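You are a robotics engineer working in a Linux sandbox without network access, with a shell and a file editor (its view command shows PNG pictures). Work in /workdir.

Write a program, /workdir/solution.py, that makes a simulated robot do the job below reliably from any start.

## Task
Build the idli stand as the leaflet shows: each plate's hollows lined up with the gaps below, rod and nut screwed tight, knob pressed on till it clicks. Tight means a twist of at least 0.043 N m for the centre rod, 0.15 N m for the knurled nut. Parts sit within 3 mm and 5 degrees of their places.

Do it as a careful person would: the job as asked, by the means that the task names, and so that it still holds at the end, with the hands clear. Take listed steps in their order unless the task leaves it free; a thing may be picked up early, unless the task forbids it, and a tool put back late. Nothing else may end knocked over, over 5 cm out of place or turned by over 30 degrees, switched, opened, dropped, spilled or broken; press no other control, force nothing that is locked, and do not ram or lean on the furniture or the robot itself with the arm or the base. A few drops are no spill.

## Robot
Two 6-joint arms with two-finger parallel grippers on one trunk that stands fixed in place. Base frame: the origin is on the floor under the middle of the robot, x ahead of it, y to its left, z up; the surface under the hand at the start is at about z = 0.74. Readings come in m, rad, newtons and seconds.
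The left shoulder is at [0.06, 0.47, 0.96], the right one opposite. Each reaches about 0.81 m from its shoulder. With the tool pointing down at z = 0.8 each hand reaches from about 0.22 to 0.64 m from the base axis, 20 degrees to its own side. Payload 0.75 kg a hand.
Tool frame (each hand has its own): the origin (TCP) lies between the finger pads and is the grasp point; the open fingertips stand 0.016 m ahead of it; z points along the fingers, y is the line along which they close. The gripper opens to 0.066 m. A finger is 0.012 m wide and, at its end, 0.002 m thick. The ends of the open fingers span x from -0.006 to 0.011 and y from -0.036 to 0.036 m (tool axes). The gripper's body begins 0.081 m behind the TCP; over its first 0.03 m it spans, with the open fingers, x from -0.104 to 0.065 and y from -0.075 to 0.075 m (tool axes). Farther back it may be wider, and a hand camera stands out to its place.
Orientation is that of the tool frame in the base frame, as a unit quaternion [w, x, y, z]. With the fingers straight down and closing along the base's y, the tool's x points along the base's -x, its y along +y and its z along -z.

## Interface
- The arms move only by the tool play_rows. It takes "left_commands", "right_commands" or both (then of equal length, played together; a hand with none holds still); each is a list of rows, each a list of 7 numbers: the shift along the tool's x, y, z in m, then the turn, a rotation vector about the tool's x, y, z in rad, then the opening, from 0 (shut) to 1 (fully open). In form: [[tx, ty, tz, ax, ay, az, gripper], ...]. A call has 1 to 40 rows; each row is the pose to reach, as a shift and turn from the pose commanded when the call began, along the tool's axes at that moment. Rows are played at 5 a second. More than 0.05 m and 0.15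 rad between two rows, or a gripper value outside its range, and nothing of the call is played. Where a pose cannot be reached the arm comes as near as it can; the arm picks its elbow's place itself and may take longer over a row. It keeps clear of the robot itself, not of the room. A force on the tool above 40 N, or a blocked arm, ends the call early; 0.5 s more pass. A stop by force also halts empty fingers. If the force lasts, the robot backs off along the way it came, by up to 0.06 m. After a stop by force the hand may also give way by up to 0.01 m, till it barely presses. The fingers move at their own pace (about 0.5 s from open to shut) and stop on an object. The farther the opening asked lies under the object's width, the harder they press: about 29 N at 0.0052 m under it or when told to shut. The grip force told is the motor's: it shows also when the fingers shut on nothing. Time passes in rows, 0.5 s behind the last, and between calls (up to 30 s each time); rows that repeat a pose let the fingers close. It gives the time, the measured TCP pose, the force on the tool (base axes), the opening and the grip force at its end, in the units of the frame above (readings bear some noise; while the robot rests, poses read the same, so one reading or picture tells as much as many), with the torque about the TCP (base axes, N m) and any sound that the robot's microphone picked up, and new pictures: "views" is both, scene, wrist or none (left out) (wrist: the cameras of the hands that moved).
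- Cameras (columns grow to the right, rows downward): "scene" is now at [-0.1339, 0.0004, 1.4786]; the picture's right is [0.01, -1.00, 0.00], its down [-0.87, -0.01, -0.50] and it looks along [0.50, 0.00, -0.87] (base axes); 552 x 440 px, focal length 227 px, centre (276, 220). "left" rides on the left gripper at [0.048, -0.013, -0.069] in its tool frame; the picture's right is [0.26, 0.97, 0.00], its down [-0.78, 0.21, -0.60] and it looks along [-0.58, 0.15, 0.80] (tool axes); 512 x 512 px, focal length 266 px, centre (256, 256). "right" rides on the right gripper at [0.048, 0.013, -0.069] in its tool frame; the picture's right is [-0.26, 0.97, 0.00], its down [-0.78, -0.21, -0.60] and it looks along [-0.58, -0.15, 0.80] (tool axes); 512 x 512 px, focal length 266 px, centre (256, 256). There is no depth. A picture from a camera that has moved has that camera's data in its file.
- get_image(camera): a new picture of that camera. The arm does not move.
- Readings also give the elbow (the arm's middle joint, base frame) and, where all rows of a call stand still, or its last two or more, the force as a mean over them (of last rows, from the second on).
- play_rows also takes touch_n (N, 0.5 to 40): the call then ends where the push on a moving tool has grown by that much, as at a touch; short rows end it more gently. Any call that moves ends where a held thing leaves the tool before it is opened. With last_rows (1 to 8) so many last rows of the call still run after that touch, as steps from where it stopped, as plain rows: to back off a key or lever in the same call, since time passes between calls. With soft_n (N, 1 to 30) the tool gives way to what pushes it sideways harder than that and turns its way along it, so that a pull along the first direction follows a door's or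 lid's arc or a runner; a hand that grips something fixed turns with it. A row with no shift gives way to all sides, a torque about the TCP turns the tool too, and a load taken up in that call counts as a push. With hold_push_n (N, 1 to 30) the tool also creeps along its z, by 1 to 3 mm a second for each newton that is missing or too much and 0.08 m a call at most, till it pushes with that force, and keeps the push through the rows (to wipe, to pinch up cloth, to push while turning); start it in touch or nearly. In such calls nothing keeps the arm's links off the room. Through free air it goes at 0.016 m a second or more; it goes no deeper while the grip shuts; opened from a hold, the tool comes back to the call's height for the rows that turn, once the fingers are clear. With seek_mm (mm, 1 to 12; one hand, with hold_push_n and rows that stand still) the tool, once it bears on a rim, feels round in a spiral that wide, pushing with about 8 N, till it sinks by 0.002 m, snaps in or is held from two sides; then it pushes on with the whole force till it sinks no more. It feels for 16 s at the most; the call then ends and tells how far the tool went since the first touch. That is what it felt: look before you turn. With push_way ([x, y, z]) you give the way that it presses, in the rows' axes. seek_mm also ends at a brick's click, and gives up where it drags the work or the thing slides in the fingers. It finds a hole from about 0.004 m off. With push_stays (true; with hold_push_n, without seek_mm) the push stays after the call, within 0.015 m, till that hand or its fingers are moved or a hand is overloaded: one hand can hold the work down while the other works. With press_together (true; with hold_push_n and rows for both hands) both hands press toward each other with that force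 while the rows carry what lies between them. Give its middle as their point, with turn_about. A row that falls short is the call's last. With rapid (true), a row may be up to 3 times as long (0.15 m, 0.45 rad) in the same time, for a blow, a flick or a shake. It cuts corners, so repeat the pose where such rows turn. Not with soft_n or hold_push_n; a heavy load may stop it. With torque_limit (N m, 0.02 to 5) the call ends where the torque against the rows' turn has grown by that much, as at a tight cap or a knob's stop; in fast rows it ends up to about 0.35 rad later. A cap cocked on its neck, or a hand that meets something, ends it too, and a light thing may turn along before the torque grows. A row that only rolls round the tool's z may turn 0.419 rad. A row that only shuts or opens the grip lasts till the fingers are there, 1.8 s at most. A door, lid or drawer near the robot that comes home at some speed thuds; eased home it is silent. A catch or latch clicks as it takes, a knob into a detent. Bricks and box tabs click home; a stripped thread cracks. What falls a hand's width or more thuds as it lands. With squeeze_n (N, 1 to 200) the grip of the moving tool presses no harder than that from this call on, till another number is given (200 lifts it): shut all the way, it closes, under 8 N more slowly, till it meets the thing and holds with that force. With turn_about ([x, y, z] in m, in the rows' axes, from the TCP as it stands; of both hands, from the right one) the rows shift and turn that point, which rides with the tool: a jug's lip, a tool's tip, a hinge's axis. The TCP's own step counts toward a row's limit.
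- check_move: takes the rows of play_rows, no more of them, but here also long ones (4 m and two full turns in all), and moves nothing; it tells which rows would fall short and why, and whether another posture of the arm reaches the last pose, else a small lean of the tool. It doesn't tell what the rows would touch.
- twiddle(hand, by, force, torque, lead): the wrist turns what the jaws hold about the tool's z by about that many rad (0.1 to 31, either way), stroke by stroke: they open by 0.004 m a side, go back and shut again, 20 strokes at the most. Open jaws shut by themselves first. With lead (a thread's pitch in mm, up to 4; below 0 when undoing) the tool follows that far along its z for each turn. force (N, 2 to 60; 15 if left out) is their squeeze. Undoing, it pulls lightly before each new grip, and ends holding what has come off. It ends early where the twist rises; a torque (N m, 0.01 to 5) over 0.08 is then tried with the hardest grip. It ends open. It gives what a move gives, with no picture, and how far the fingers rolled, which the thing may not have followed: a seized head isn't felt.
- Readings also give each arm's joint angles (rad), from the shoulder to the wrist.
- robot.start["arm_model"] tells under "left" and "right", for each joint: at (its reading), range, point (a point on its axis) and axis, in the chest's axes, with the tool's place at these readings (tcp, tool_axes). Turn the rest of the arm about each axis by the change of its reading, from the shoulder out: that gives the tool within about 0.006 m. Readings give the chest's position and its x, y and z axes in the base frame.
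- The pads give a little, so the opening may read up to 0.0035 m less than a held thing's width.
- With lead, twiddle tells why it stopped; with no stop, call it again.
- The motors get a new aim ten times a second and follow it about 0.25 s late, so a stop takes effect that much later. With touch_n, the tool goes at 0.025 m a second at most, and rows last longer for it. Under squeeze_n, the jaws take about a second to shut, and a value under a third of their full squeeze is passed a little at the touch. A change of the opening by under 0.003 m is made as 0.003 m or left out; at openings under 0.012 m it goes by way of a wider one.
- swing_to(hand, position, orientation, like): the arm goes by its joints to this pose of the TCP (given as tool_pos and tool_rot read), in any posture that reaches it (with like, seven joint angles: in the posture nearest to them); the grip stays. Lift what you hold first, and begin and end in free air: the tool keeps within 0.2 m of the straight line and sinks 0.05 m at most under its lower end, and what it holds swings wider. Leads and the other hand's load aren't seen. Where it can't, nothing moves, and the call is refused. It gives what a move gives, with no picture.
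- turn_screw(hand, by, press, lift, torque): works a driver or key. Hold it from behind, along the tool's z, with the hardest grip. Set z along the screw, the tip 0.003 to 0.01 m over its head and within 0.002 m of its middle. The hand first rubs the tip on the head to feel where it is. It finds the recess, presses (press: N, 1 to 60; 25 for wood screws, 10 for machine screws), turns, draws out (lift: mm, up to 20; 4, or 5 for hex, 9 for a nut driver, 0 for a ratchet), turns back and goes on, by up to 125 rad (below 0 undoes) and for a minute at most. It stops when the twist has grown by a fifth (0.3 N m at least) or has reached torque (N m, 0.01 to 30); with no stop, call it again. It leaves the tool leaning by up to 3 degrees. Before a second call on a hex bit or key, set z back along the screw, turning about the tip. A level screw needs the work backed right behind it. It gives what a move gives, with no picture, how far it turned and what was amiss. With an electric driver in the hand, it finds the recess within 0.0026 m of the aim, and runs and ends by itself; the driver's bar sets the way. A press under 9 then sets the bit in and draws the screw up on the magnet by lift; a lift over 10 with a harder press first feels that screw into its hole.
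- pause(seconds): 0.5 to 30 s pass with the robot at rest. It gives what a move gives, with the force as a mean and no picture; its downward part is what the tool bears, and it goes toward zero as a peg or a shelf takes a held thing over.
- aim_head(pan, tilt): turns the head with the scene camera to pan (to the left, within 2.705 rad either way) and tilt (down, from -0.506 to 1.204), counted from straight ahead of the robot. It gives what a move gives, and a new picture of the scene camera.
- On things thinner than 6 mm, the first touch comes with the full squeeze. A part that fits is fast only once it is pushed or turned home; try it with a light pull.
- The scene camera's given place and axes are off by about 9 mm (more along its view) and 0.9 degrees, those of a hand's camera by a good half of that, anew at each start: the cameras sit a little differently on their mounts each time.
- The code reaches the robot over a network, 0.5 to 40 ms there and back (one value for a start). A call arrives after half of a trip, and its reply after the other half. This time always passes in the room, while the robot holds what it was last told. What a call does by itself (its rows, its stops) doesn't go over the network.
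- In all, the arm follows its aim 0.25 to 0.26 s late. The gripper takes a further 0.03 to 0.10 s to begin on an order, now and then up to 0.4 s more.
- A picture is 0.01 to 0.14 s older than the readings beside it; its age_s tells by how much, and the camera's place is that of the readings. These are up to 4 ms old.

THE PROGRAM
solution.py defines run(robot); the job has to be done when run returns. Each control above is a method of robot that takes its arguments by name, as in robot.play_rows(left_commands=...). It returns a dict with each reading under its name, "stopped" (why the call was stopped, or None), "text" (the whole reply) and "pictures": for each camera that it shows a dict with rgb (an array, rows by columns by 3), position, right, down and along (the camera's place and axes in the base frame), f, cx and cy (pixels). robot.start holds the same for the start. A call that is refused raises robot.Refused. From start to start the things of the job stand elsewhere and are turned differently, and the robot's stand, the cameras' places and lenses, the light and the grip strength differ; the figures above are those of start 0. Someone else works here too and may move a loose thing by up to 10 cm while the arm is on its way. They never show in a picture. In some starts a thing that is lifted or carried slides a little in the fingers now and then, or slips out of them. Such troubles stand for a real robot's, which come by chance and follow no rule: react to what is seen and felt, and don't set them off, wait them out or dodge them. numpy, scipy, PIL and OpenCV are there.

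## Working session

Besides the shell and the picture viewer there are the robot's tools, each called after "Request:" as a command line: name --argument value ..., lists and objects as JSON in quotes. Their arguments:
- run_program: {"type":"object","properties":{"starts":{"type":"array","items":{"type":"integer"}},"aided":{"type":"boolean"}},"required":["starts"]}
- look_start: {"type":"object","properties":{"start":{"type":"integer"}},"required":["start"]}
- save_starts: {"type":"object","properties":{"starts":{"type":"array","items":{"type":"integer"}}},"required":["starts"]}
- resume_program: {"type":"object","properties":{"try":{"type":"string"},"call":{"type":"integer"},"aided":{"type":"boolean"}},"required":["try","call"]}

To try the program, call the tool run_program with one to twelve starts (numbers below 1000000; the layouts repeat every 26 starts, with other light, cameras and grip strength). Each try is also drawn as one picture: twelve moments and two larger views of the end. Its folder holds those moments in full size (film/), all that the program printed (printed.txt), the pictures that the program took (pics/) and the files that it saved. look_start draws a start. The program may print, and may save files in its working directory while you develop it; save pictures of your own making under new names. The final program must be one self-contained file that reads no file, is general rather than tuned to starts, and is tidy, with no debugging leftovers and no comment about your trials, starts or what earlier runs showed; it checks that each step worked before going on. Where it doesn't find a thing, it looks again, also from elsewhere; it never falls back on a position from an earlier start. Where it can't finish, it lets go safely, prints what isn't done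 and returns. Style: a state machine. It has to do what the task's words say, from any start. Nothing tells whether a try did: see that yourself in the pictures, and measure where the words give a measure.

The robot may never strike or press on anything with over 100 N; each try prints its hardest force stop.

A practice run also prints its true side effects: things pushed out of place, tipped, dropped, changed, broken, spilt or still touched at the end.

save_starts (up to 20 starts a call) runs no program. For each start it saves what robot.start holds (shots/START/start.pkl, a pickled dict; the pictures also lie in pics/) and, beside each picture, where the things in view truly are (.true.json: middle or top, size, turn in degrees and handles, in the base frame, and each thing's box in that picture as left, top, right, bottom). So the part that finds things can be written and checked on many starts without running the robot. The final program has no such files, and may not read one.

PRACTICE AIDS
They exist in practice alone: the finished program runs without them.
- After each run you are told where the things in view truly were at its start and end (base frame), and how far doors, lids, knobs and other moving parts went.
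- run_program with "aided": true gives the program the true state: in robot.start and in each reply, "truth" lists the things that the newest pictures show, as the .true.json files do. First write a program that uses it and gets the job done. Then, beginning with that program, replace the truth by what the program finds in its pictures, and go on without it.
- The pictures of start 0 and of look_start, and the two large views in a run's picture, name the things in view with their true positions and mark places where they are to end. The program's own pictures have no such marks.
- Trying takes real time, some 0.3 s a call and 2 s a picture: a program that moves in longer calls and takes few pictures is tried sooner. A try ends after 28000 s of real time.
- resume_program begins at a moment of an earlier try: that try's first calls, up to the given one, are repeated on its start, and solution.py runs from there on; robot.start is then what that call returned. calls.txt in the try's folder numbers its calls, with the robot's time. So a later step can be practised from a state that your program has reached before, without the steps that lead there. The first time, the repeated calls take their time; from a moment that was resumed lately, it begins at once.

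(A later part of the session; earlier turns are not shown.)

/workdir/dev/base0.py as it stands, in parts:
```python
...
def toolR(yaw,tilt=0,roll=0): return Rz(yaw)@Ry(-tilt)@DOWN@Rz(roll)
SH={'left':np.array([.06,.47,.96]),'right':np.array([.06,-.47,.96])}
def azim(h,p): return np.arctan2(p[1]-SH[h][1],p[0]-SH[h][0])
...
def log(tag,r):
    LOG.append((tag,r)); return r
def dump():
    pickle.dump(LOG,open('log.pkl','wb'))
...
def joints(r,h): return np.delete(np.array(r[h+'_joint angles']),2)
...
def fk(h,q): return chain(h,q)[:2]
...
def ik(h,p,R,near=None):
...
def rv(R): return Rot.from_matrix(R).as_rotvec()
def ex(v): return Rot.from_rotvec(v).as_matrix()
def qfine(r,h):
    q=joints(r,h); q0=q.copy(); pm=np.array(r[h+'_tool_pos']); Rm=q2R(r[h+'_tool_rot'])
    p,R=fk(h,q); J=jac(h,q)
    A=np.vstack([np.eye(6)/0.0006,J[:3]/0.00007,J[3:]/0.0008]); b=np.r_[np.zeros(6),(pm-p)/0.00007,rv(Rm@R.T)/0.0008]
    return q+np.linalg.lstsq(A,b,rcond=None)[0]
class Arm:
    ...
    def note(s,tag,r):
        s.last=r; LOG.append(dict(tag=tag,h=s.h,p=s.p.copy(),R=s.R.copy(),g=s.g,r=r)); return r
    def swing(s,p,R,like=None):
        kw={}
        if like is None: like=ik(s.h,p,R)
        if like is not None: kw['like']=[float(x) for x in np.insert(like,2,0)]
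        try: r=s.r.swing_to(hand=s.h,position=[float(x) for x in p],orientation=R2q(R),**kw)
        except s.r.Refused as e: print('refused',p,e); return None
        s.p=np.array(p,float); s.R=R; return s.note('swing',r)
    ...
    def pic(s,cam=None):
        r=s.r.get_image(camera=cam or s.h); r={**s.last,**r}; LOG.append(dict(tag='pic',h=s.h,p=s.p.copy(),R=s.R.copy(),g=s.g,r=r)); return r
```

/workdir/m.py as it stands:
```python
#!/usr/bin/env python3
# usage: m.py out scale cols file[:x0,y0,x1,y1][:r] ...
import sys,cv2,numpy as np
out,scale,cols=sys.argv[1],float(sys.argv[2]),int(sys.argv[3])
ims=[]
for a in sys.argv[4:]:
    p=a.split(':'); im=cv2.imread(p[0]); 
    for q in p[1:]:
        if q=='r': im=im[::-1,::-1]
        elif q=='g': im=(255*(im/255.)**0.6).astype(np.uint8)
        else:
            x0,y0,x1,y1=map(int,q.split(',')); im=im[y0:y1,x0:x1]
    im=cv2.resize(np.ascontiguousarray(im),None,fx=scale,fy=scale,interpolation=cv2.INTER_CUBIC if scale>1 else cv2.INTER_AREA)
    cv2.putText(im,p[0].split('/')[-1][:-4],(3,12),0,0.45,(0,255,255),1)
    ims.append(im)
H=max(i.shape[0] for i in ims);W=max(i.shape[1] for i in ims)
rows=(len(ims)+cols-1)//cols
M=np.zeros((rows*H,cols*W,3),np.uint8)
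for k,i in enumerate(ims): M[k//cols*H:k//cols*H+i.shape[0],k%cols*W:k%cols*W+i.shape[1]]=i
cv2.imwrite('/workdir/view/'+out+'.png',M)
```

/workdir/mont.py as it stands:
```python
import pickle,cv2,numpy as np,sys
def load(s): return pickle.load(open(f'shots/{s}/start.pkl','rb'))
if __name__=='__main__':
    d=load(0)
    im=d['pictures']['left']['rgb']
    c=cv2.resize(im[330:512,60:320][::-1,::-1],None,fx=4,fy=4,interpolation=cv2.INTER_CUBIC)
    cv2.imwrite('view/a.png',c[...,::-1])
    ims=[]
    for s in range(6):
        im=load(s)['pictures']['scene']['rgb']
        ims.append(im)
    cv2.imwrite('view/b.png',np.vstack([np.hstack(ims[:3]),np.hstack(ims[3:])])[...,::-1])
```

```bash
cd /workdir; P=runs/005_start0/pics; ./m.py a 0.75 4 $(ls $P/*_right.png | tail -n +2 | sed 's/$/:r:g/'); cat > t.py <<'E'
exec(open('dev/base0.py').read())
L=pickle.load(open('runs/005_start0/log.pkl','rb'))
prev=None
k=0
for e in L:
    if e['tag']=='pic' or e['h']!='right': continue
    h=e['h']; r=e['r']; qm=qfine(r,h); qc=ik(h,e['p'],e['R'],qm)
    if e['tag']=='swing': q0=qc
    k+=1
    if k<95: print(e['tag'],np.round((qc-q0)*1000).astype(int),np.round((qm-q0)*1000,1),np.round((np.array(r[h+'_tool_pos'])-e['p'])*1000,1),r[h+'_wrist_force'])
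E
python3 t.py
```

```text
swing [0 0 0 0 0 0] [  2.7  29.3  -2.2 -10.5   6.6   4. ] [  1.6   1.9 -14.8] [11.0, 5.3, 1.0]
swing [0 0 0 0 0 0] [ -3.9  25.9  -2.9  71.4   8.7 -71.3] [  1.3  -2.4 -12.6] [6.3, 6.1, -1.8]
j0 [10  0  0  0  0  0] [  4.3  25.2  -0.1  71.    0.8 -72.6] [  1.1  -2.3 -12.5] [6.4, 7.0, -3.1]
j0 [20  0  0  0  0  0] [ 16.1  24.9   0.6  54.9   1.4 -60.7] [  0.5  -1.9 -12.6] [6.6, 6.6, -3.1]
j0 [30  0  0  0  0  0] [ 29.6  25.8   0.1  37.    6.4 -38.6] [ -0.2  -1.5 -13.3] [6.6, 4.2, -4.2]
j0 [40  0  0  0  0  0] [ 36.1  25.6   0.2  51.1   6.3 -48.5] [  0.8  -2.6 -13.3] [4.7, 4.2, -2.4]
j0 [50  0  0  0  0  0] [ 47.9  25.3   0.3  23.6   6.3 -27.1] [  0.4  -2.  -13.1] [6.7, 4.7, -2.8]
j0 [40  0  0  0  0  0] [ 40.5  24.4   0.9  47.5   1.3 -47.1] [ -0.9  -0.4 -12.5] [5.3, 6.1, -2.5]
j0 [30  0  0  0  0  0] [ 33.   23.9   1.9  79.    1.8 -81.7] [ -2.2   0.2 -12.8] [5.0, 3.2, -2.8]
j0 [20  0  0  0  0  0] [ 19.7  23.5   1.4  42.2   1.5 -48.5] [ -0.7  -0.8 -12.2] [4.4, 5.4, -2.4]
j0 [10  0  0  0  0  0] [ 13.3  23.3   2.2  40.7   1.5 -45. ] [ -2.1   0.3 -12.5] [3.9, 2.3, -3.2]
j0 [0 0 0 0 0 0] [  1.8  22.6   2.1  85.6   4.5 -87. ] [ -1.8  -0.6 -12.6] [3.7, 4.8, -1.7]
j0 [-10   0   0   0   0   0] [ -8.7  22.5   2.1  51.4   4.7 -55.3] [ -1.4  -0.9 -12.4] [2.6, 3.5, -2.4]
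j0 [-20   0   0   0   0   0] [-18.   22.5   2.6  60.    2.5 -60.7] [ -1.8  -0.2 -12.4] [3.0, 2.5, -2.8]
j0 [-30   0   0   0   0   0] [-27.2  21.9   2.6  45.4   8.5 -48.3] [ -1.9  -1.1 -12.7] [3.4, 1.6, -2.5]
j0 [-20   0   0   0   0   0] [-23.4  21.7   2.4  21.7   4.7 -19. ] [  0.2  -2.7 -12. ] [3.8, 3.5, -2.1]
j0 [0 0 0 0 0 0] [ -2.7  21.6   3.6  81.9   2.7 -82.8] [ -0.8  -2.3 -12.5] [3.2, 1.5, -3.0]
j1 [ 0 10  0  0  0  0] [ -2.6  21.4   3.4  58.2   2.8 -61.4] [-0.5 -2.2 -7.4] [0.5, -0.5, -0.9]
j1 [ 0 20  0  0  0  0] [ -2.5  23.5   2.5  31.8   4.7 -33.9] [ 0.  -2.2 -3.3] [-1.9, -0.3, 0.8]
j1 [ 0 30  0  0  0  0] [-1.8 33.1  3.   5.2  2.5 -1.5] [-0.1 -1.8 -3. ] [-1.7, -1.6, 1.1]
j1 [ 0 40  0  0  0  0] [-0.  45.4  2.8  3.6  6.6 -1.2] [-0.6 -1.9 -4.3] [-1.5, -1.7, 2.1]
j1 [ 0 50  0  0  0  0] [ -0.1  55.4   2.6  42.2   6.3 -50.5] [-0.9 -1.8 -4.4] [-2.7, -3.1, 1.2]
j1 [ 0 40  0  0  0  0] [  0.2  55.8   2.6  28.8   6.8 -26.9] [-1.1 -2.  -9.4] [1.9, 0.6, 0.5]
j1 [ 0 30  0  0  0  0] [ 0.1 55.6  2.6 -4.7  6.8  8.6] [ -1.   -2.3 -14. ] [5.1, 3.8, -2.2]
j1 [ 0 20  0  0  0  0] [  1.   45.7   3.   33.8   9.6 -35.9] [ -1.6  -2.3 -14.7] [5.5, 4.1, -4.1]
j1 [ 0 10  0  0  0  0] [  0.5  35.5   3.3  59.9   6.2 -58.7] [ -1.6  -1.8 -14.5] [5.2, 4.0, -3.9]
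j1 [0 0 0 0 0 0] [ 1.6 26.9  3.1  5.1  8.5  0.4] [ -1.3  -1.8 -15. ] [4.8, 2.0, -4.1]
j1 [  0 -10   0   0   0   0] [  2.2  18.8   2.6 -50.3   8.4  56.1] [ -0.9  -1.5 -15.4] [5.8, 4.7, -2.4]
j1 [  0 -20   0   0   0   0] [ 1.5  5.6  3.  -9.   8.3  5.4] [ -0.9  -1.6 -14.3] [4.6, 4.2, -3.2]
j1 [  0 -30   0   0   0   0] [  1.4  -4.8   3.4  24.9  10.3 -23.8] [ -1.1  -1.9 -14.8] [4.9, 2.7, -3.3]
j1 [  0 -20   0   0   0   0] [  1.3  -5.4   3.4  24.4   6.  -27.3] [-1.2 -1.2 -9.1] [0.7, 2.4, -1.3]
j1 [0 0 0 0 0 0] [  1.2   3.4   3.4  33.3   6.  -34.4] [-1.2 -1.2 -3.8] [-3.1, -1.5, 0.1]
j2 [ 0  0 10  0  0  0] [  1.2   4.1   8.   24.2   6.2 -24.5] [ 0.1 -0.1 -1.9] [1.4, 1.1, 0.5]
j2 [ 0  0 20  0  0  0] [  1.3   3.3  18.1 -10.6   6.3  10.7] [ 0.2 -0.3 -1.4] [-0.7, 1.7, 2.2]
j2 [ 0  0 30  0  0  0] [  1.6   3.5  29.7 -67.7   6.6  69.6] [ 0.3 -0.6 -1.8] [-1.2, 2.6, 2.1]
j2 [ 0  0 40  0  0  0] [  0.9   4.1  36.7 -17.1   4.3  20.2] [ 0.6  0.2 -1. ] [0.4, 1.6, 0.7]
j2 [ 0  0 50  0  0  0] [  0.8   4.7  49.3 -22.    1.3  20.3] [-0.   0.1 -2. ] [-1.7, 1.5, 1.5]
j2 [ 0  0 40  0  0  0] [  0.4   5.8  49.6  31.2   2.2 -29.5] [-2.7 -2.4 -6.8] [-4.5, -4.8, 1.6]
j2 [ 0  0 30  0  0  0] [  0.5   5.2  42.2  57.9   4.1 -54.8] [-3.4 -3.1 -7.8] [-4.3, -6.1, 0.5]
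j2 [ 0  0 20  0  0  0] [  1.3   9.8  28.4  16.5   6.  -15.2] [-2.6 -2.5 -8.6] [-5.0, -6.8, 1.6]
j2 [ 0  0 10  0  0  0] [  1.    9.7  19.9  40.6   8.3 -41.1] [-2.8 -3.1 -9.5] [-4.2, -5.2, 0.1]
j2 [0 0 0 0 0 0] [  0.8   9.4  11.5  44.1   8.1 -41.6] [ -3.1  -3.5 -10.1] [-4.1, -3.6, 1.0]
j2 [  0   0 -10   0   0   0] [  0.9   9.9   1.4  42.9   8.  -40.7] [ -3.   -3.3 -10.4] [-3.6, -4.8, 1.7]
j2 [  0   0 -20   0   0   0] [  0.9   9.7  -8.5  14.8   8.  -11.9] [ -2.7  -3.3 -10.2] [-4.1, -5.4, 1.6]
j2 [  0   0 -30   0   0   0] [  0.7  10.7 -20.   -3.3   8.4   9.1] [ -2.1  -3.1 -10.1] [-3.8, -4.8, 2.1]
j2 [  0   0 -20   0   0   0] [  0.3   9.9 -19.9  14.8   4.4 -16.9] [-0.1 -0.6 -5.4] [-0.9, 0.4, 1.3]
j2 [0 0 0 0 0 0] [  0.7  10.5  -5.6  26.5   4.7 -24.2] [ 0.9  0.6 -3.5] [-0.9, 1.8, 1.7]
j3 [ 0  0  0 10  0  0] [  0.5  10.   -4.7  44.1   4.5 -33.6] [ 0.7  0.4 -3.7] [-0.5, 0.9, 1.6]
j3 [ 0  0  0 20  0  0] [  0.3  10.3  -4.3  68.4   4.5 -50.3] [ 0.5  0.3 -4. ] [-0.4, 0.1, 1.6]
j3 [ 0  0  0 30  0  0] [  0.3  10.2  -3.7  58.2   4.4 -26.5] [ 0.6  0.1 -4.1] [0.3, 2.6, 0.9]
j3 [ 0  0  0 40  0  0] [  0.7  10.5  -3.9  58.3   4.3 -26.4] [ 0.6  0.3 -4.1] [1.5, 1.0, 1.2]
j3 [ 0  0  0 50  0  0] [ 0.7 10.6 -3.4 54.4  4.4 -8.3] [ 0.5  0.2 -4.3] [0.1, 1.9, 1.6]
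j3 [ 0  0  0 40  0  0] [ 0.7 10.7 -3.  54.4  4.4 -8.3] [ 0.4  0.1 -4.5] [1.0, 1.0, 1.6]
j3 [ 0  0  0 30  0  0] [ 0.8 10.7 -2.6 37.7  4.4 -6. ] [ 0.3  0.  -4.7] [1.8, 2.6, 2.1]
j3 [ 0  0  0 20  0  0] [  0.2  11.1  -1.3  47.3   4.1 -26.4] [ 0.  -0.4 -5.4] [0.4, 0.9, 0.7]
j3 [ 0  0  0 10  0  0] [  0.3  11.3  -1.1  19.5   4.6 -12.2] [ 0.1 -0.5 -5.6] [1.5, 1.8, -0.1]
j3 [0 0 0 0 0 0] [  0.4  11.2  -0.6  17.6   4.5 -12.1] [-0.1 -0.6 -5.7] [1.5, 1.2, 0.2]
j3 [  0   0   0 -10   0   0] [ 0.7 11.3 -0.5 -2.   5.  -6.7] [-0.2 -0.6 -5.7] [0.6, 0.7, -0.1]
j3 [  0   0   0 -20   0   0] [ -0.2  11.3  -1.3 -25.7  -2.5   3.6] [ 0.3  0.5 -4.7] [0.9, 2.6, 2.1]
j3 [  0   0   0 -30   0   0] [  0.2  11.3  -0.3 -29.8   1.8   6.6] [ 0.  -0.2 -5.5] [-0.2, -0.4, 0.4]
j3 [  0   0   0 -20   0   0] [ -0.1  11.5  -0.3 -32.    1.7   7.3] [ 0.2 -0.4 -5.5] [-0.7, 0.3, 1.4]
j3 [0 0 0 0 0 0] [ -0.1  11.5  -0.1 -25.4   1.5  13.9] [ 0.2 -0.4 -5.5] [-0.7, -0.1, 0.6]
j4 [ 0  0  0  0 10  0] [-0.  11.7  0.3  7.7  6.8 -8. ] [-0.3  0.4 -5.5] [-1.2, -0.2, 0.0]
j4 [ 0  0  0  0 20  0] [  0.5  11.9   1.  -15.8  18.5  20.5] [-0.4  0.1 -5.8] [-1.3, -2.2, 1.2]
j4 [ 0  0  0  0 30  0] [-0.  12.6  0.6 -1.1 23.5 -0.8] [-0.4  0.9 -5.6] [-1.6, -1.2, 0.9]
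j4 [ 0  0  0  0 40  0] [  0.9  12.3   1.8 -24.2  37.6  21. ] [-0.6  0.2 -6.1] [-0.7, -0.4, 0.1]
j4 [ 0  0  0  0 50  0] [  0.9  12.2   1.9 -32.8  48.8  31.5] [-0.5 -0.1 -6.1] [0.1, -0.2, 0.7]
j4 [ 0  0  0  0 40  0] [  0.9  12.5   1.6 -36.5  50.5  36.9] [ 0.  -2.  -7.2] [-1.0, -0.9, 0.4]
j4 [ 0  0  0  0 30  0] [  0.4  12.3   1.5  43.9  39.3 -48.7] [-0.9 -1.7 -7.8] [-0.3, 1.3, 0.2]
j4 [ 0  0  0  0 20  0] [  0.   12.2   1.5  81.   30.1 -84.7] [-1.1 -1.8 -8.1] [-0.6, 0.4, -0.3]
j4 [ 0  0  0  0 10  0] [ 0.1 12.4  0.4 12.1 16.4 -8.6] [-0.1 -1.2 -6.9] [-0.7, -0.7, 0.8]
j4 [0 0 0 0 0 0] [-0.1 11.7  0.7 -8.1  8.3  7.2] [ 0.1 -1.7 -6.7] [2.5, 2.2, 0.2]
j4 [  0   0   0   0 -10   0] [ -0.   11.6   1.1 -15.    4.9  16.3] [ 0.2 -2.9 -7.5] [-0.7, 0.9, 0.4]
j4 [  0   0   0   0 -20   0] [  0.3  11.5   0.6 -39.5 -16.5  34.8] [-0.  -0.7 -6. ] [0.4, 2.7, 0.3]
j4 [  0   0   0   0 -30   0] [  0.4  11.8  -0.1 -34.  -21.8  32.3] [ 0.2 -1.3 -6.5] [0.1, 1.5, 0.8]
j4 [  0   0   0   0 -20   0] [  0.6  11.8   0.2 -44.4 -23.6  40.9] [-0.3  0.7 -5.3] [0.2, 2.1, 0.1]
j4 [0 0 0 0 0 0] [  1.2  12.5   2.1 -29.9   2.   33.3] [-0.7 -0.5 -6.9] [0.0, -0.3, -0.2]
j5 [ 0  0  0  0  0 10] [  1.2  12.6   1.9 -17.9   1.5  28.4] [-0.8 -0.3 -6.9] [-0.2, -1.1, 0.6]
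j5 [ 0  0  0  0  0 20] [ 0.8 12.3  2.   2.5  2.2 12.8] [-0.8 -0.6 -7. ] [-1.9, 0.4, 0.2]
j5 [ 0  0  0  0  0 30] [ 1.  12.7  2.1 -6.9  2.4 33.4] [-0.8 -0.6 -7.2] [-1.5, -2.3, 1.3]
j5 [ 0  0  0  0  0 40] [  1.1  12.6   2.2 -13.4   2.5  48.9] [-0.8 -0.6 -7.1] [-0.6, 0.2, -0.1]
j5 [ 0  0  0  0  0 50] [  1.1  12.9   2.1 -24.4   2.8  69.9] [-0.7 -0.6 -7.2] [-1.8, -2.9, -0.1]
j5 [ 0  0  0  0  0 40] [  1.2  12.7   1.7 -51.5   3.7  92.8] [-0.4 -0.7 -6.9] [0.0, 0.6, 0.7]
j5 [ 0  0  0  0  0 30] [  1.3  13.1   2.1 -33.1   2.2  64.2] [-0.7 -0.5 -7.2] [0.0, -1.1, -0.2]
j5 [ 0  0  0  0  0 20] [  1.4  12.8   1.7 -32.8   6.1  57.5] [-0.5 -1.  -7.3] [-2.7, -2.1, 1.7]
j5 [ 0  0  0  0  0 10] [  1.5  13.2   1.7 -55.    6.1  69.3] [-0.4 -1.  -7.3] [-0.9, -0.9, 1.1]
j5 [0 0 0 0 0 0] [  1.8  13.1   1.6 -71.8   6.3  75.6] [-0.3 -1.  -7.2] [-0.8, -0.3, 1.2]
j5 [  0   0   0   0   0 -10] [  1.8  13.3   1.7 -88.2   6.1  81.1] [-0.2 -1.  -7.2] [-0.2, -0.8, 1.2]
j5 [  0   0   0   0   0 -20] [  1.5  13.3   1.8 -74.4   4.8  58. ] [-0.3 -0.9 -7.2] [0.7, 1.6, 1.3]
j5 [  0   0   0   0   0 -30] [  1.3  13.3   2.  -62.9   4.4  36.4] [-0.4 -0.9 -7.3] [-0.2, 0.7, 0.7]
j5 [  0   0   0   0   0 -20] [  1.4  13.3   2.1 -62.8   4.   38.5] [-0.5 -0.8 -7.3] [0.0, 1.2, 0.2]
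j5 [0 0 0 0 0 0] [  1.1  13.5   1.9 -25.6   4.7  24.7] [-0.6 -0.9 -7.6] [0.7, 2.3, -1.1]
pause [0 0 0 0 0 0] [  0.9  13.6   2.7 -22.7   3.   24.6] [-0.8 -0.9 -7.8] [0.6, 1.3, -0.3]
j0 [  42  450 -966  815 1402 -768] [  38.4  457.2 -949.1  814.1 1393.  -765.4] [-0.4 -3.1 -8.5] [-9.0, -9.8, -3.2]
```

View /workdir/view/a.png

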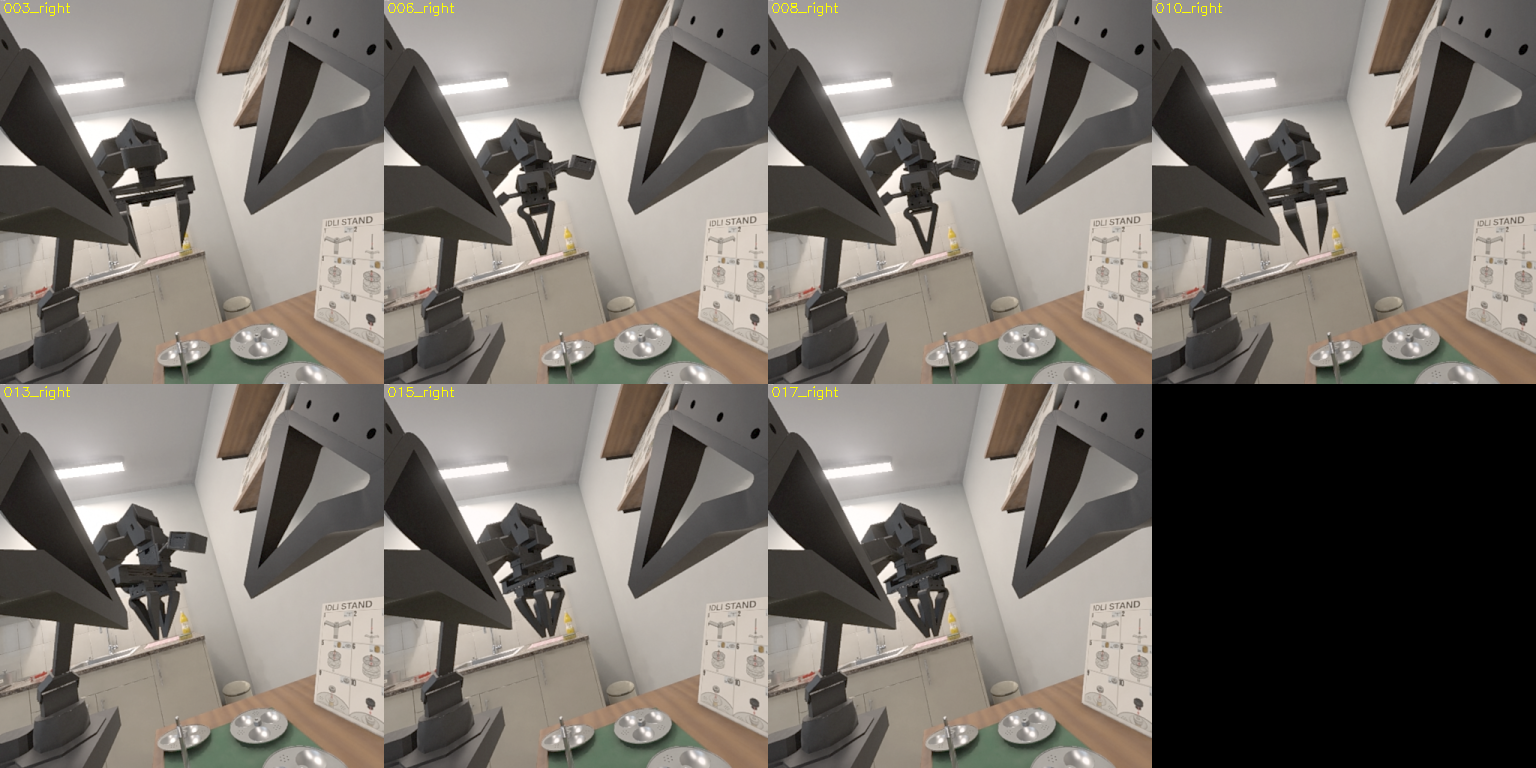

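```bash
cd /workdir; P=runs/005_start0/pics; ./m.py a 3.2 3 $P/003_right.png:r:g:110,140,300,360 $P/006_right.png:r:g:110,140,300,360  $P/010_right.png:r:g:110,140,300,360
```

```text
(no output)
```

View /workdir/view/a.png

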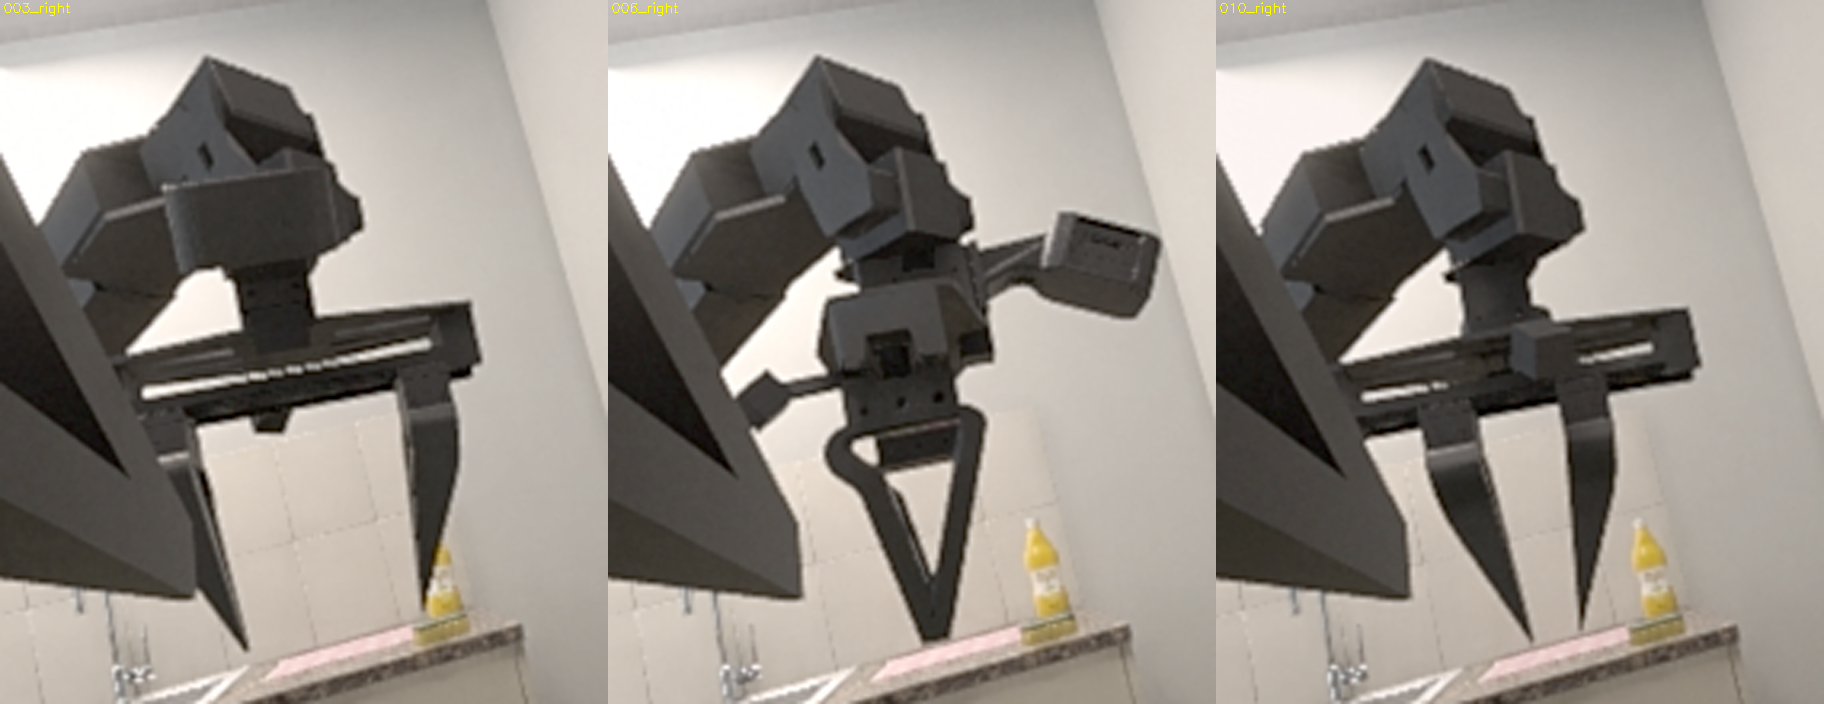

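```bash
cd /workdir; cat > t.py <<'E'
from mont import *
ims=[]
for s in range(26):
    d=load(s); im=d['pictures']['left' if s%2 else 'right']['rgb'][:340][::-1,::-1].copy()
    im=cv2.resize(im,None,fx=0.75,fy=0.75,interpolation=cv2.INTER_AREA)
    cv2.putText(im,str(s),(3,15),0,0.6,(255,255,0),2); ims.append(im)
    print(s,[round(d['pictures'][c]['f'],1) for c in ('scene','left','right')],d['head pan, tilt'],d['pictures']['scene']['position'],d['chest position'],d['left_tool_pos'],d['right_tool_pos'])
ims=ims[:25]
cv2.imwrite('view/a.png',np.vstack([np.hstack(ims[i:i+5]) for i in range(0,25,5)])[...,::-1])
E
python3 t.py
```

```text
0 [226.8, 265.9, 265.9] [0.007, 1.045] [-1.3390e-01  4.0000e-04  1.4786e+00] [-0.0001, 0.0, 0.9601] [0.331, 0.122, 1.0462] [0.3265, -0.1338, 1.0519]
1 [232.7, 265.9, 265.9] [-0.01, 0.848] [-1.2030e-01 -9.0000e-04  1.4944e+00] [-0.0, 0.0001, 0.9599] [0.2667, 0.111, 1.0791] [0.3254, -0.1356, 1.02]
2 [238.6, 265.9, 265.9] [0.042, 0.784] [-0.1166  0.0039  1.5001] [0.0001, -0.0001, 0.9602] [0.3564, 0.2167, 1.0593] [0.3285, -0.1283, 1.0424]
3 [234.2, 265.9, 265.9] [-0.127, 1.026] [-0.133  -0.0095  1.48  ] [-0.0001, 0.0001, 0.96] [0.2854, 0.0417, 1.0512] [0.3474, -0.2795, 1.0319]
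4 [212.3, 265.9, 265.9] [-0.065, 1.094] [-0.1377 -0.0045  1.4752] [0.0001, -0.0001, 0.96] [0.319, 0.1519, 1.0448] [0.3123, -0.1645, 1.0599]
5 [222.9, 265.9, 265.9] [-0.063, 0.724] [-0.1136 -0.006   1.5056] [0.0001, -0.0001, 0.9599] [0.2723, 0.0959, 1.0714] [0.3081, -0.1727, 1.0785]
6 [267.5, 265.9, 265.9] [0.007, 1.052] [-1.3430e-01  5.0000e-04  1.4781e+00] [-0.0, -0.0, 0.9598] [0.3681, 0.1957, 1.0125] [0.3221, -0.1425, 1.0553]
7 [232.7, 265.9, 265.9] [-0.267, 1.011] [-0.1338 -0.02    1.4813] [-0.0001, -0.0, 0.9601] [0.3378, 0.1017, 1.0368] [0.3707, -0.2453, 1.0576]
8 [210.3, 265.9, 265.9] [-0.037, 1.037] [-0.1332 -0.0026  1.4793] [-0.0, 0.0002, 0.9601] [0.3339, 0.1154, 1.038] [0.3679, -0.1957, 1.0348]
9 [280.9, 265.9, 265.9] [-0.052, 0.808] [-0.118  -0.0047  1.498 ] [0.0001, 0.0002, 0.9601] [0.2966, 0.1929, 1.0884] [0.3371, -0.099, 0.9711]
10 [215.2, 265.9, 265.9] [0.07, 0.728] [-0.1138  0.0065  1.5053] [0.0001, -0.0, 0.9599] [0.3145, 0.1615, 1.0544] [0.389, -0.1481, 0.9708]
11 [212.2, 265.9, 265.9] [0.08, 0.826] [-0.1192  0.007   1.4965] [0.0001, 0.0003, 0.96] [0.3715, 0.1895, 1.0048] [0.2603, -0.1256, 1.0932]
12 [252.1, 265.9, 265.9] [-0.209, 0.827] [-0.1209 -0.0182  1.4963] [-0.0001, 0.0001, 0.96] [0.3518, 0.0005, 0.969] [0.3911, -0.3689, 1.0071]
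13 [212.3, 265.9, 265.9] [0.138, 0.967] [-0.1287  0.0108  1.4846] [-0.0001, 0.0, 0.96] [0.3664, 0.2747, 1.0301] [0.3508, -0.0281, 0.9698]
14 [265.8, 265.9, 265.9] [-0.075, 0.787] [-0.117  -0.0068  1.4998] [-0.0, 0.0002, 0.96] [0.2863, 0.035, 1.0613] [0.3482, -0.3134, 1.0954]
15 [273.8, 265.9, 265.9] [0.115, 0.99] [-0.1302  0.0088  1.4828] [-0.0, -0.0, 0.9601] [0.3396, 0.2436, 1.0597] [0.3432, -0.0768, 0.9693]
16 [280.2, 265.9, 265.9] [0.12, 0.92] [-0.1253  0.0099  1.4885] [-0.0, -0.0001, 0.9602] [0.362, 0.2068, 1.0254] [0.3301, -0.1238, 1.0033]
17 [209.5, 265.9, 265.9] [-0.136, 0.702] [-0.1133 -0.0128  1.5077] [0.0001, 0.0001, 0.96] [0.3703, 0.1923, 1.0238] [0.3242, -0.1395, 1.047]
18 [239.7, 265.9, 265.9] [0.052, 0.942] [-0.1266  0.0042  1.4865] [0.0, 0.0001, 0.9601] [0.3796, 0.1731, 0.9711] [0.2732, -0.0931, 1.0809]
19 [238.5, 265.9, 265.9] [0.037, 0.845] [-0.1201  0.0031  1.4947] [-0.0001, 0.0001, 0.96] [0.2676, 0.1098, 1.0748] [0.3115, -0.1669, 1.0759]
20 [249.8, 265.9, 265.9] [-0.173, 1.04] [-0.1346 -0.0127  1.479 ] [0.0001, -0.0001, 0.96] [0.3412, 0.0888, 0.9971] [0.4037, -0.3174, 1.0769]
21 [241.8, 265.9, 265.9] [0.007, 1.068] [-1.356e-01  6.000e-04  1.477e+00] [-0.0, 0.0001, 0.96] [0.3805, 0.2516, 0.9927] [0.3439, -0.0774, 1.0379]
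22 [232.4, 265.9, 265.9] [0.072, 0.913] [-0.1245  0.0059  1.489 ] [0.0001, -0.0, 0.9602] [0.3888, 0.2228, 1.0282] [0.3894, -0.1485, 0.9714]
23 [221.3, 265.9, 265.9] [-0.04, 0.859] [-0.121  -0.0035  1.4935] [-0.0, -0.0, 0.9599] [0.3338, 0.1159, 1.0495] [0.3445, -0.2367, 1.0741]
24 [220.3, 265.9, 265.9] [-0.082, 1.117] [-0.1398 -0.0056  1.4735] [0.0003, -0.0, 0.9599] [0.2925, 0.1991, 1.0962] [0.2717, -0.0977, 1.0866]
25 [281.1, 265.9, 265.9] [-0.099, 1.03] [-0.1331 -0.0073  1.4797] [-0.0002, -0.0001, 0.96] [0.3191, 0.1518, 1.016] [0.3251, -0.1368, 1.0323]
```

View /workdir/view/a.png

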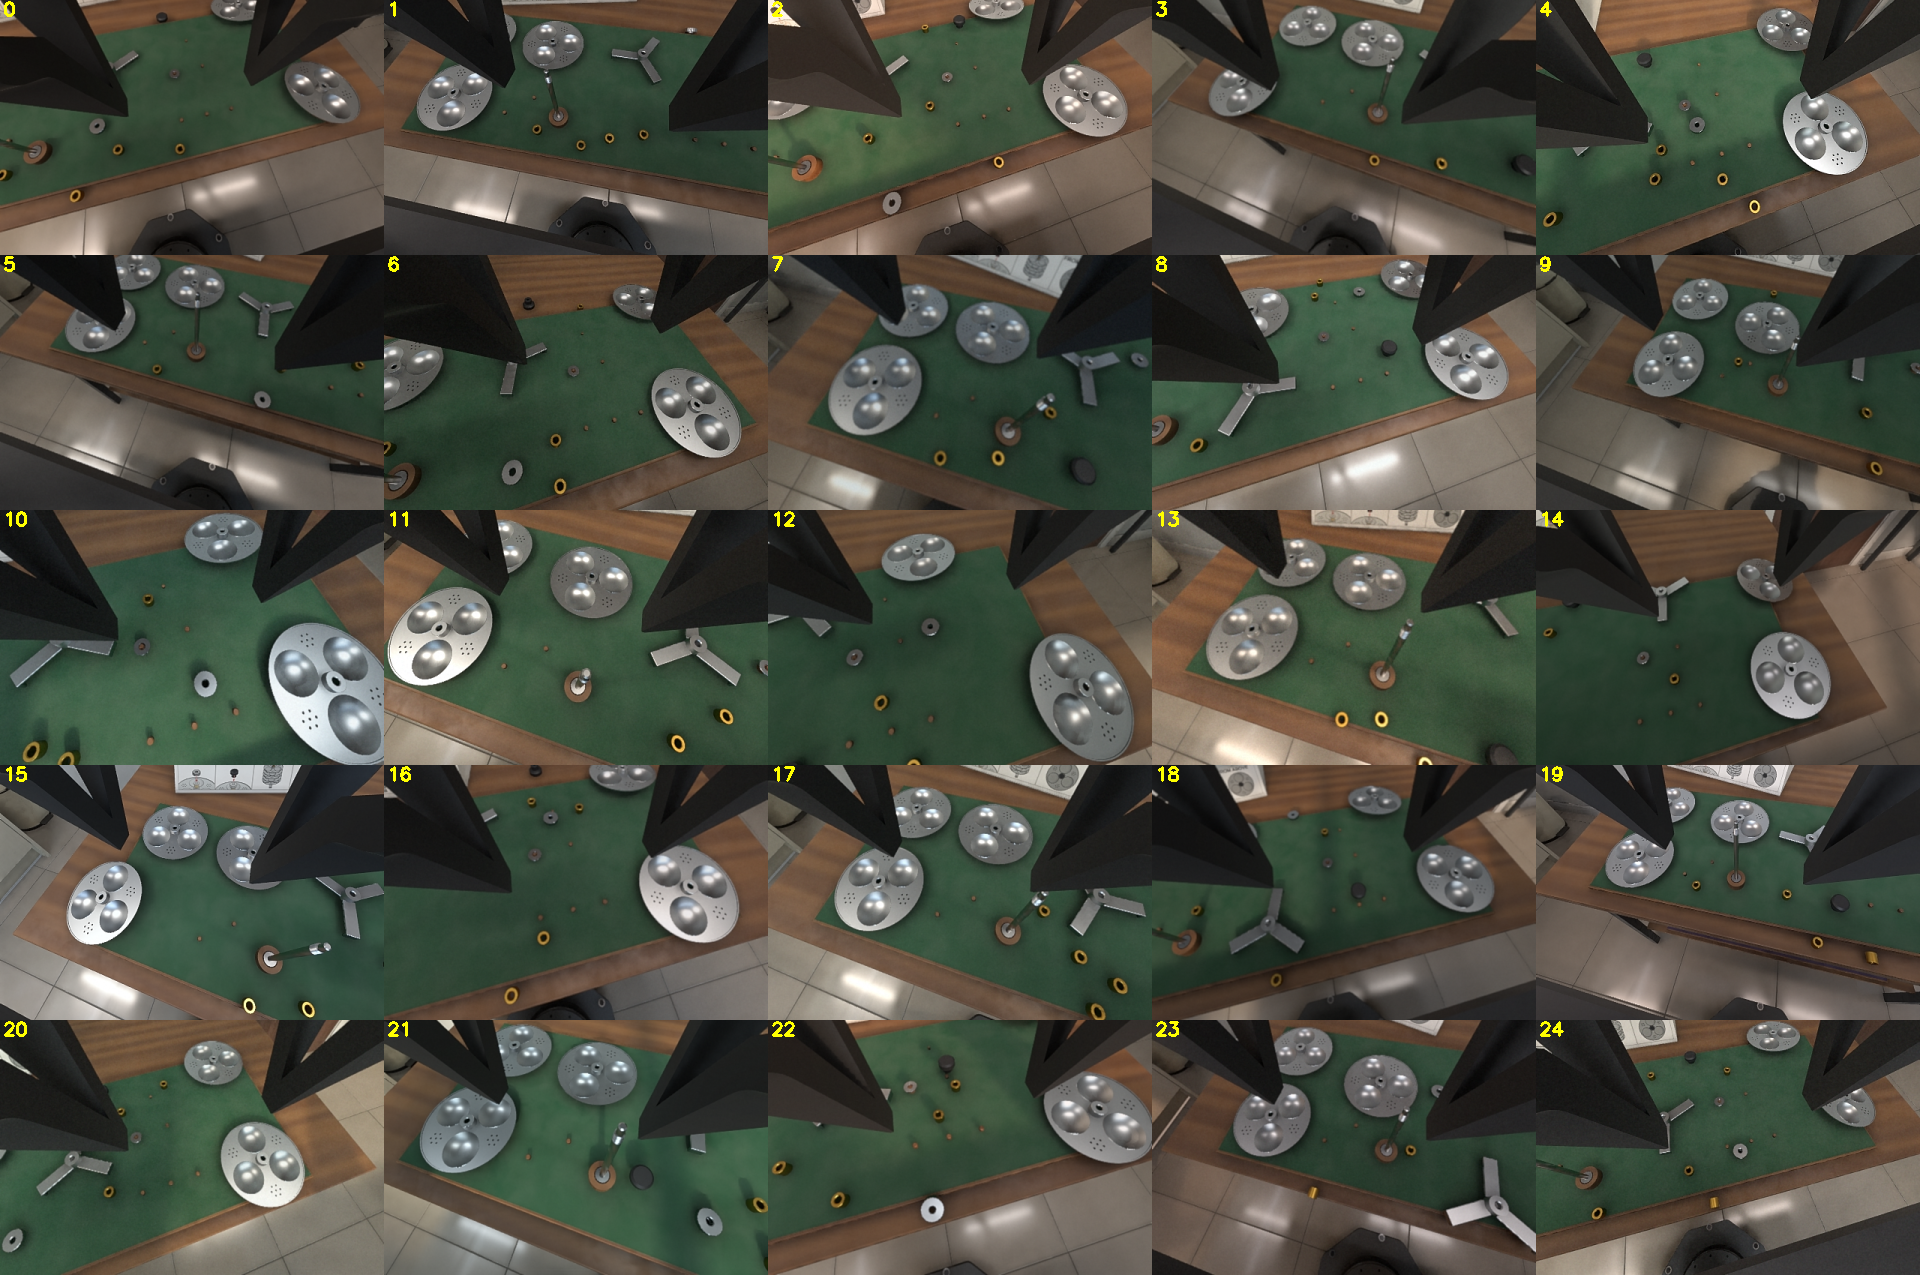

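```bash
cd /workdir; cat >> dev/base0.py <<'E'
def goq(s,q,g=None,hold=0,speed=1.0,**kw):
    q0=getattr(s,'q',None)
    if q0 is None or np.linalg.norm(fk(s.h,q0)[0]-s.p)>1e-6: q0=ik(s.h,s.p,s.R,joints(s.last,s.h))
    s.g=s.g if g is None else g
    n=1
    while True:
        P=[fk(s.h,q0+(q-q0)*k/n) for k in range(n+1)]
        if all(np.linalg.norm(a[0]-b[0])<0.04*speed and np.linalg.norm(rv(a[1].T@b[1]))<0.14*speed for a,b in zip(P,P[1:])) and np.abs(q-q0).max()/n<0.2: break
        n+=1
    P=P[1:]+[P[-1]]*hold
    while P:
        C,P=P[:40],P[40:]
        rows=[[*map(float,s.R.T@(p-s.p)),*map(float,rv(s.R.T@R)),float(s.g)] for p,R in C]
        r=s.r.play_rows(**{s.h+'_commands':rows},**kw); s.p,s.R=C[-1]
        if r['stopped']: print('stopped:',r['stopped'])
    s.q=q
    return s.note('goq',r)
Arm.goq=goq
E
cat dev/base0.py > solution.py; cat >> solution.py <<'E'
def run(robot):
    A={h:Arm(robot,h) for h in SH}
    rng=np.random.default_rng(0)
    park={'left':([0.25,0.45,1.1],toolR(0,0.3)),'right':([0.25,-0.45,1.1],toolR(0,0.3))}
    for h in A: A[h].goq(ik(h,*park[h]))
    for h in A:
        a=A[h]; sg=1 if h=='left' else -1; n=0
        while n<22:
            p=np.array([rng.uniform(.3,.58),sg*rng.uniform(-0.05,.3),rng.uniform(.99,1.05) if h=='left' else rng.uniform(.86,1.05)])
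            if p[1]>-0.02: p[2]=max(p[2],1.0)
            R=toolR(azim(h,p)+rng.uniform(-1,1),rng.uniform(-0.3,0.6),rng.uniform(-.6,.6)+(np.pi*0.8*rng.choice([-1,1]) if rng.random()<0.15 else 0))
            q=ik(h,p,R)
            if q is None or q[2]<0.5 or q[4]<0.25 or abs(q[3])>1.3: continue
            look=R@np.array([-.58,0,.8]); g=p-look*(p[2]-.75)/look[2]
            if look[2]>-0.6 or not(.35<g[0]<.7 and abs(g[1])<.3): continue
            a.goq(q); a.pic(); n+=1
        a.goq(ik(h,*park[h]))
    robot.aim_head(pan=0.0,tilt=0.9)
    dump()
E
```

```text
(no output)
```

Request:
run_program --starts '[0,5]' --aided true

```text
start 0: the program ran to its end; ended at 122 s after 93 calls; force stops 0; side effects: none; picture: runs/006_start0/film.png
truly, at the start (base frame, m): three-legged stand foot middle [0.522, 0.0, 0.766], turned -90.0 degrees; idli plate middle [0.581, 0.35, 0.764], turned -80.0 degrees; spacer sleeve middle [0.439, 0.229, 0.759], turned 120.0 degrees; idli plate middle [0.387, 0.417, 0.762], turned -154.0 degrees; spacer sleeve middle [0.371, 0.175, 0.759], turned -36.0 degrees; idli plate middle [0.582, 0.167, 0.764], turned -172.0 degrees; spacer sleeve middle [0.343, -0.117, 0.759], turned -90.0 degrees; idli plate middle [0.667, -0.344, 0.762], turned -83.0 degrees; spacer sleeve middle [0.315, 0.06, 0.747], turned 15.0 degrees; idli plate middle [0.39, -0.419, 0.762], turned -24.0 degrees; spacer sleeve middle [0.367, -0.012, 0.759], turned -143.0 degrees; wide washer middle [0.495, -0.135, 0.763], turned -90.0 degrees; centre rod middle [0.395, 0.125, 0.845], turned -90.0 degrees; knurled nut middle [0.418, 0.025, 0.758], turned -167.0 degrees; black lifting knob middle [0.675, -0.134, 0.753], turned -150.0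 degrees; green work board middle [0.495, 0.0, 0.755], turned -90.0 degrees
truly, at the end (base frame, m): three-legged stand foot middle [0.522, 0.0, 0.766], turned -90.0 degrees; idli plate middle [0.581, 0.35, 0.764], turned -80.0 degrees; spacer sleeve middle [0.439, 0.229, 0.759], turned 120.0 degrees; idli plate middle [0.387, 0.417, 0.762], turned -154.0 degrees; spacer sleeve middle [0.371, 0.175, 0.759], turned -36.0 degrees; idli plate middle [0.582, 0.167, 0.764], turned -172.0 degrees; spacer sleeve middle [0.343, -0.117, 0.759], turned -90.0 degrees; idli plate middle [0.667, -0.344, 0.762], turned -83.0 degrees; idli plate middle [0.39, -0.419, 0.762], turned -24.0 degrees; spacer sleeve middle [0.367, -0.012, 0.759], turned -143.0 degrees; wide washer middle [0.495, -0.135, 0.763], turned -90.0 degrees; centre rod middle [0.395, 0.125, 0.845], turned -90.0 degrees; knurled nut middle [0.418, 0.025, 0.758], turned -167.0 degrees; black lifting knob middle [0.675, -0.134, 0.753], turned -150.0 degrees

start 5: the program ran to its end; ended at 119 s after 93 calls; force stops 0; side effects: none; picture: runs/006_start5/film.png
truly, at the start (base frame, m): three-legged stand foot middle [0.522, 0.0, 0.766], turned -90.0 degrees; idli plate middle [0.581, 0.35, 0.764], turned -80.0 degrees; spacer sleeve middle [0.34, 0.187, 0.759], turned 167.0 degrees; idli plate middle [0.409, 0.345, 0.764], turned -15.0 degrees; spacer sleeve middle [0.444, -0.112, 0.759], turned -3.0 degrees; idli plate middle [0.57, 0.175, 0.764], turned -50.0 degrees; spacer sleeve middle [0.354, -0.219, 0.759], turned -42.0 degrees; idli plate middle [0.631, -0.293, 0.764], turned 26.0 degrees; spacer sleeve middle [0.45, -0.182, 0.759], turned -5.0 degrees; idli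 plate middle [0.409, -0.345, 0.764], turned -65.0 degrees; spacer sleeve middle [0.407, -0.041, 0.759], turned -14.0 degrees; wide washer middle [0.495, -0.135, 0.763], turned -90.0 degrees; centre rod middle [0.395, 0.125, 0.845], turned -90.0 degrees; knurled nut middle [0.338, -0.009, 0.758], turned -13.0 degrees; black lifting knob middle [0.552, -0.125, 0.765], turned -114.0 degrees; green work board middle [0.495, 0.0, 0.755], turned -90.0 degrees
truly, at the end (base frame, m): three-legged stand foot middle [0.522, 0.0, 0.766], turned -90.0 degrees; idli plate middle [0.581, 0.35, 0.764], turned -80.0 degrees; spacer sleeve middle [0.34, 0.187, 0.759], turned 167.0 degrees; idli plate middle [0.409, 0.345, 0.764], turned -15.0 degrees; spacer sleeve middle [0.444, -0.112, 0.759], turned -3.0 degrees; idli plate middle [0.57, 0.175, 0.764], turned -50.0 degrees; spacer sleeve middle [0.354, -0.219, 0.759], turned -42.0 degrees; idli plate middle [0.631, -0.293, 0.764], turned 26.0 degrees; spacer sleeve middle [0.45, -0.182, 0.759], turned -5.0 degrees; idli plate middle [0.409, -0.345, 0.764], turned -65.0 degrees; wide washer middle [0.495, -0.135, 0.763], turned -90.0 degrees; centre rod middle [0.395, 0.125, 0.845], turned -90.0 degrees; knurled nut middle [0.338, -0.009, 0.758], turned -13.0 degrees; black lifting knob middle [0.552, -0.125, 0.765], turned -114.0 degrees
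```

```bash
cd /workdir; cat >> dev/base0.py <<'E'
def proj(pic,X,C=None,Rc=None):
    C=pic['position'] if C is None else C
    Rc=np.array([pic['right'],pic['down'],pic['along']]) if Rc is None else Rc
    Y=(np.asarray(X)-C)@Rc.T
    return np.stack([pic['cx']+pic['f']*Y[...,0]/Y[...,2],pic['cy']+pic['f']*Y[...,1]/Y[...,2]],-1)
E
cat > t.py <<'E'
exec(open('dev/base0.py').read())
from scipy.optimize import least_squares
for run in ('006_start0','006_start5'):
  L=pickle.load(open(f'runs/{run}/log.pkl','rb'))
  for e in L:
    if e['tag']!='pic': continue
    h=e['h']; r=e['r']; pic=r['pictures'][h]
    X=[];U=[]
    for t in r['truth']:
        if 'box' not in t or t['name'][:4] not in('spac','wide','knur','blac'): continue
        b=t['box']
        if min(b)<2 or max(b)>509: continue
        X.append(t['centre']);U.append([(b[0]+b[2])/2,(b[1]+b[3])/2])
    if len(X)<5: continue
    X=np.array(X);U=np.array(U); Rc=np.array([pic['right'],pic['down'],pic['along']])
    f=lambda x:(proj(pic,X,pic['position']+x[:3],Rc@ex(x[3:]).T)-U).ravel()
    s=least_squares(f,np.zeros(6),loss='soft_l1')
    print(h,len(X),np.round(s.x[:3]*1000,1),np.round(np.degrees(s.x[3:]),2),np.round(np.sqrt((s.fun**2).mean()),2),joints(r,h).round(2))
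E
python3 t.py
```

```text
(no output)
```

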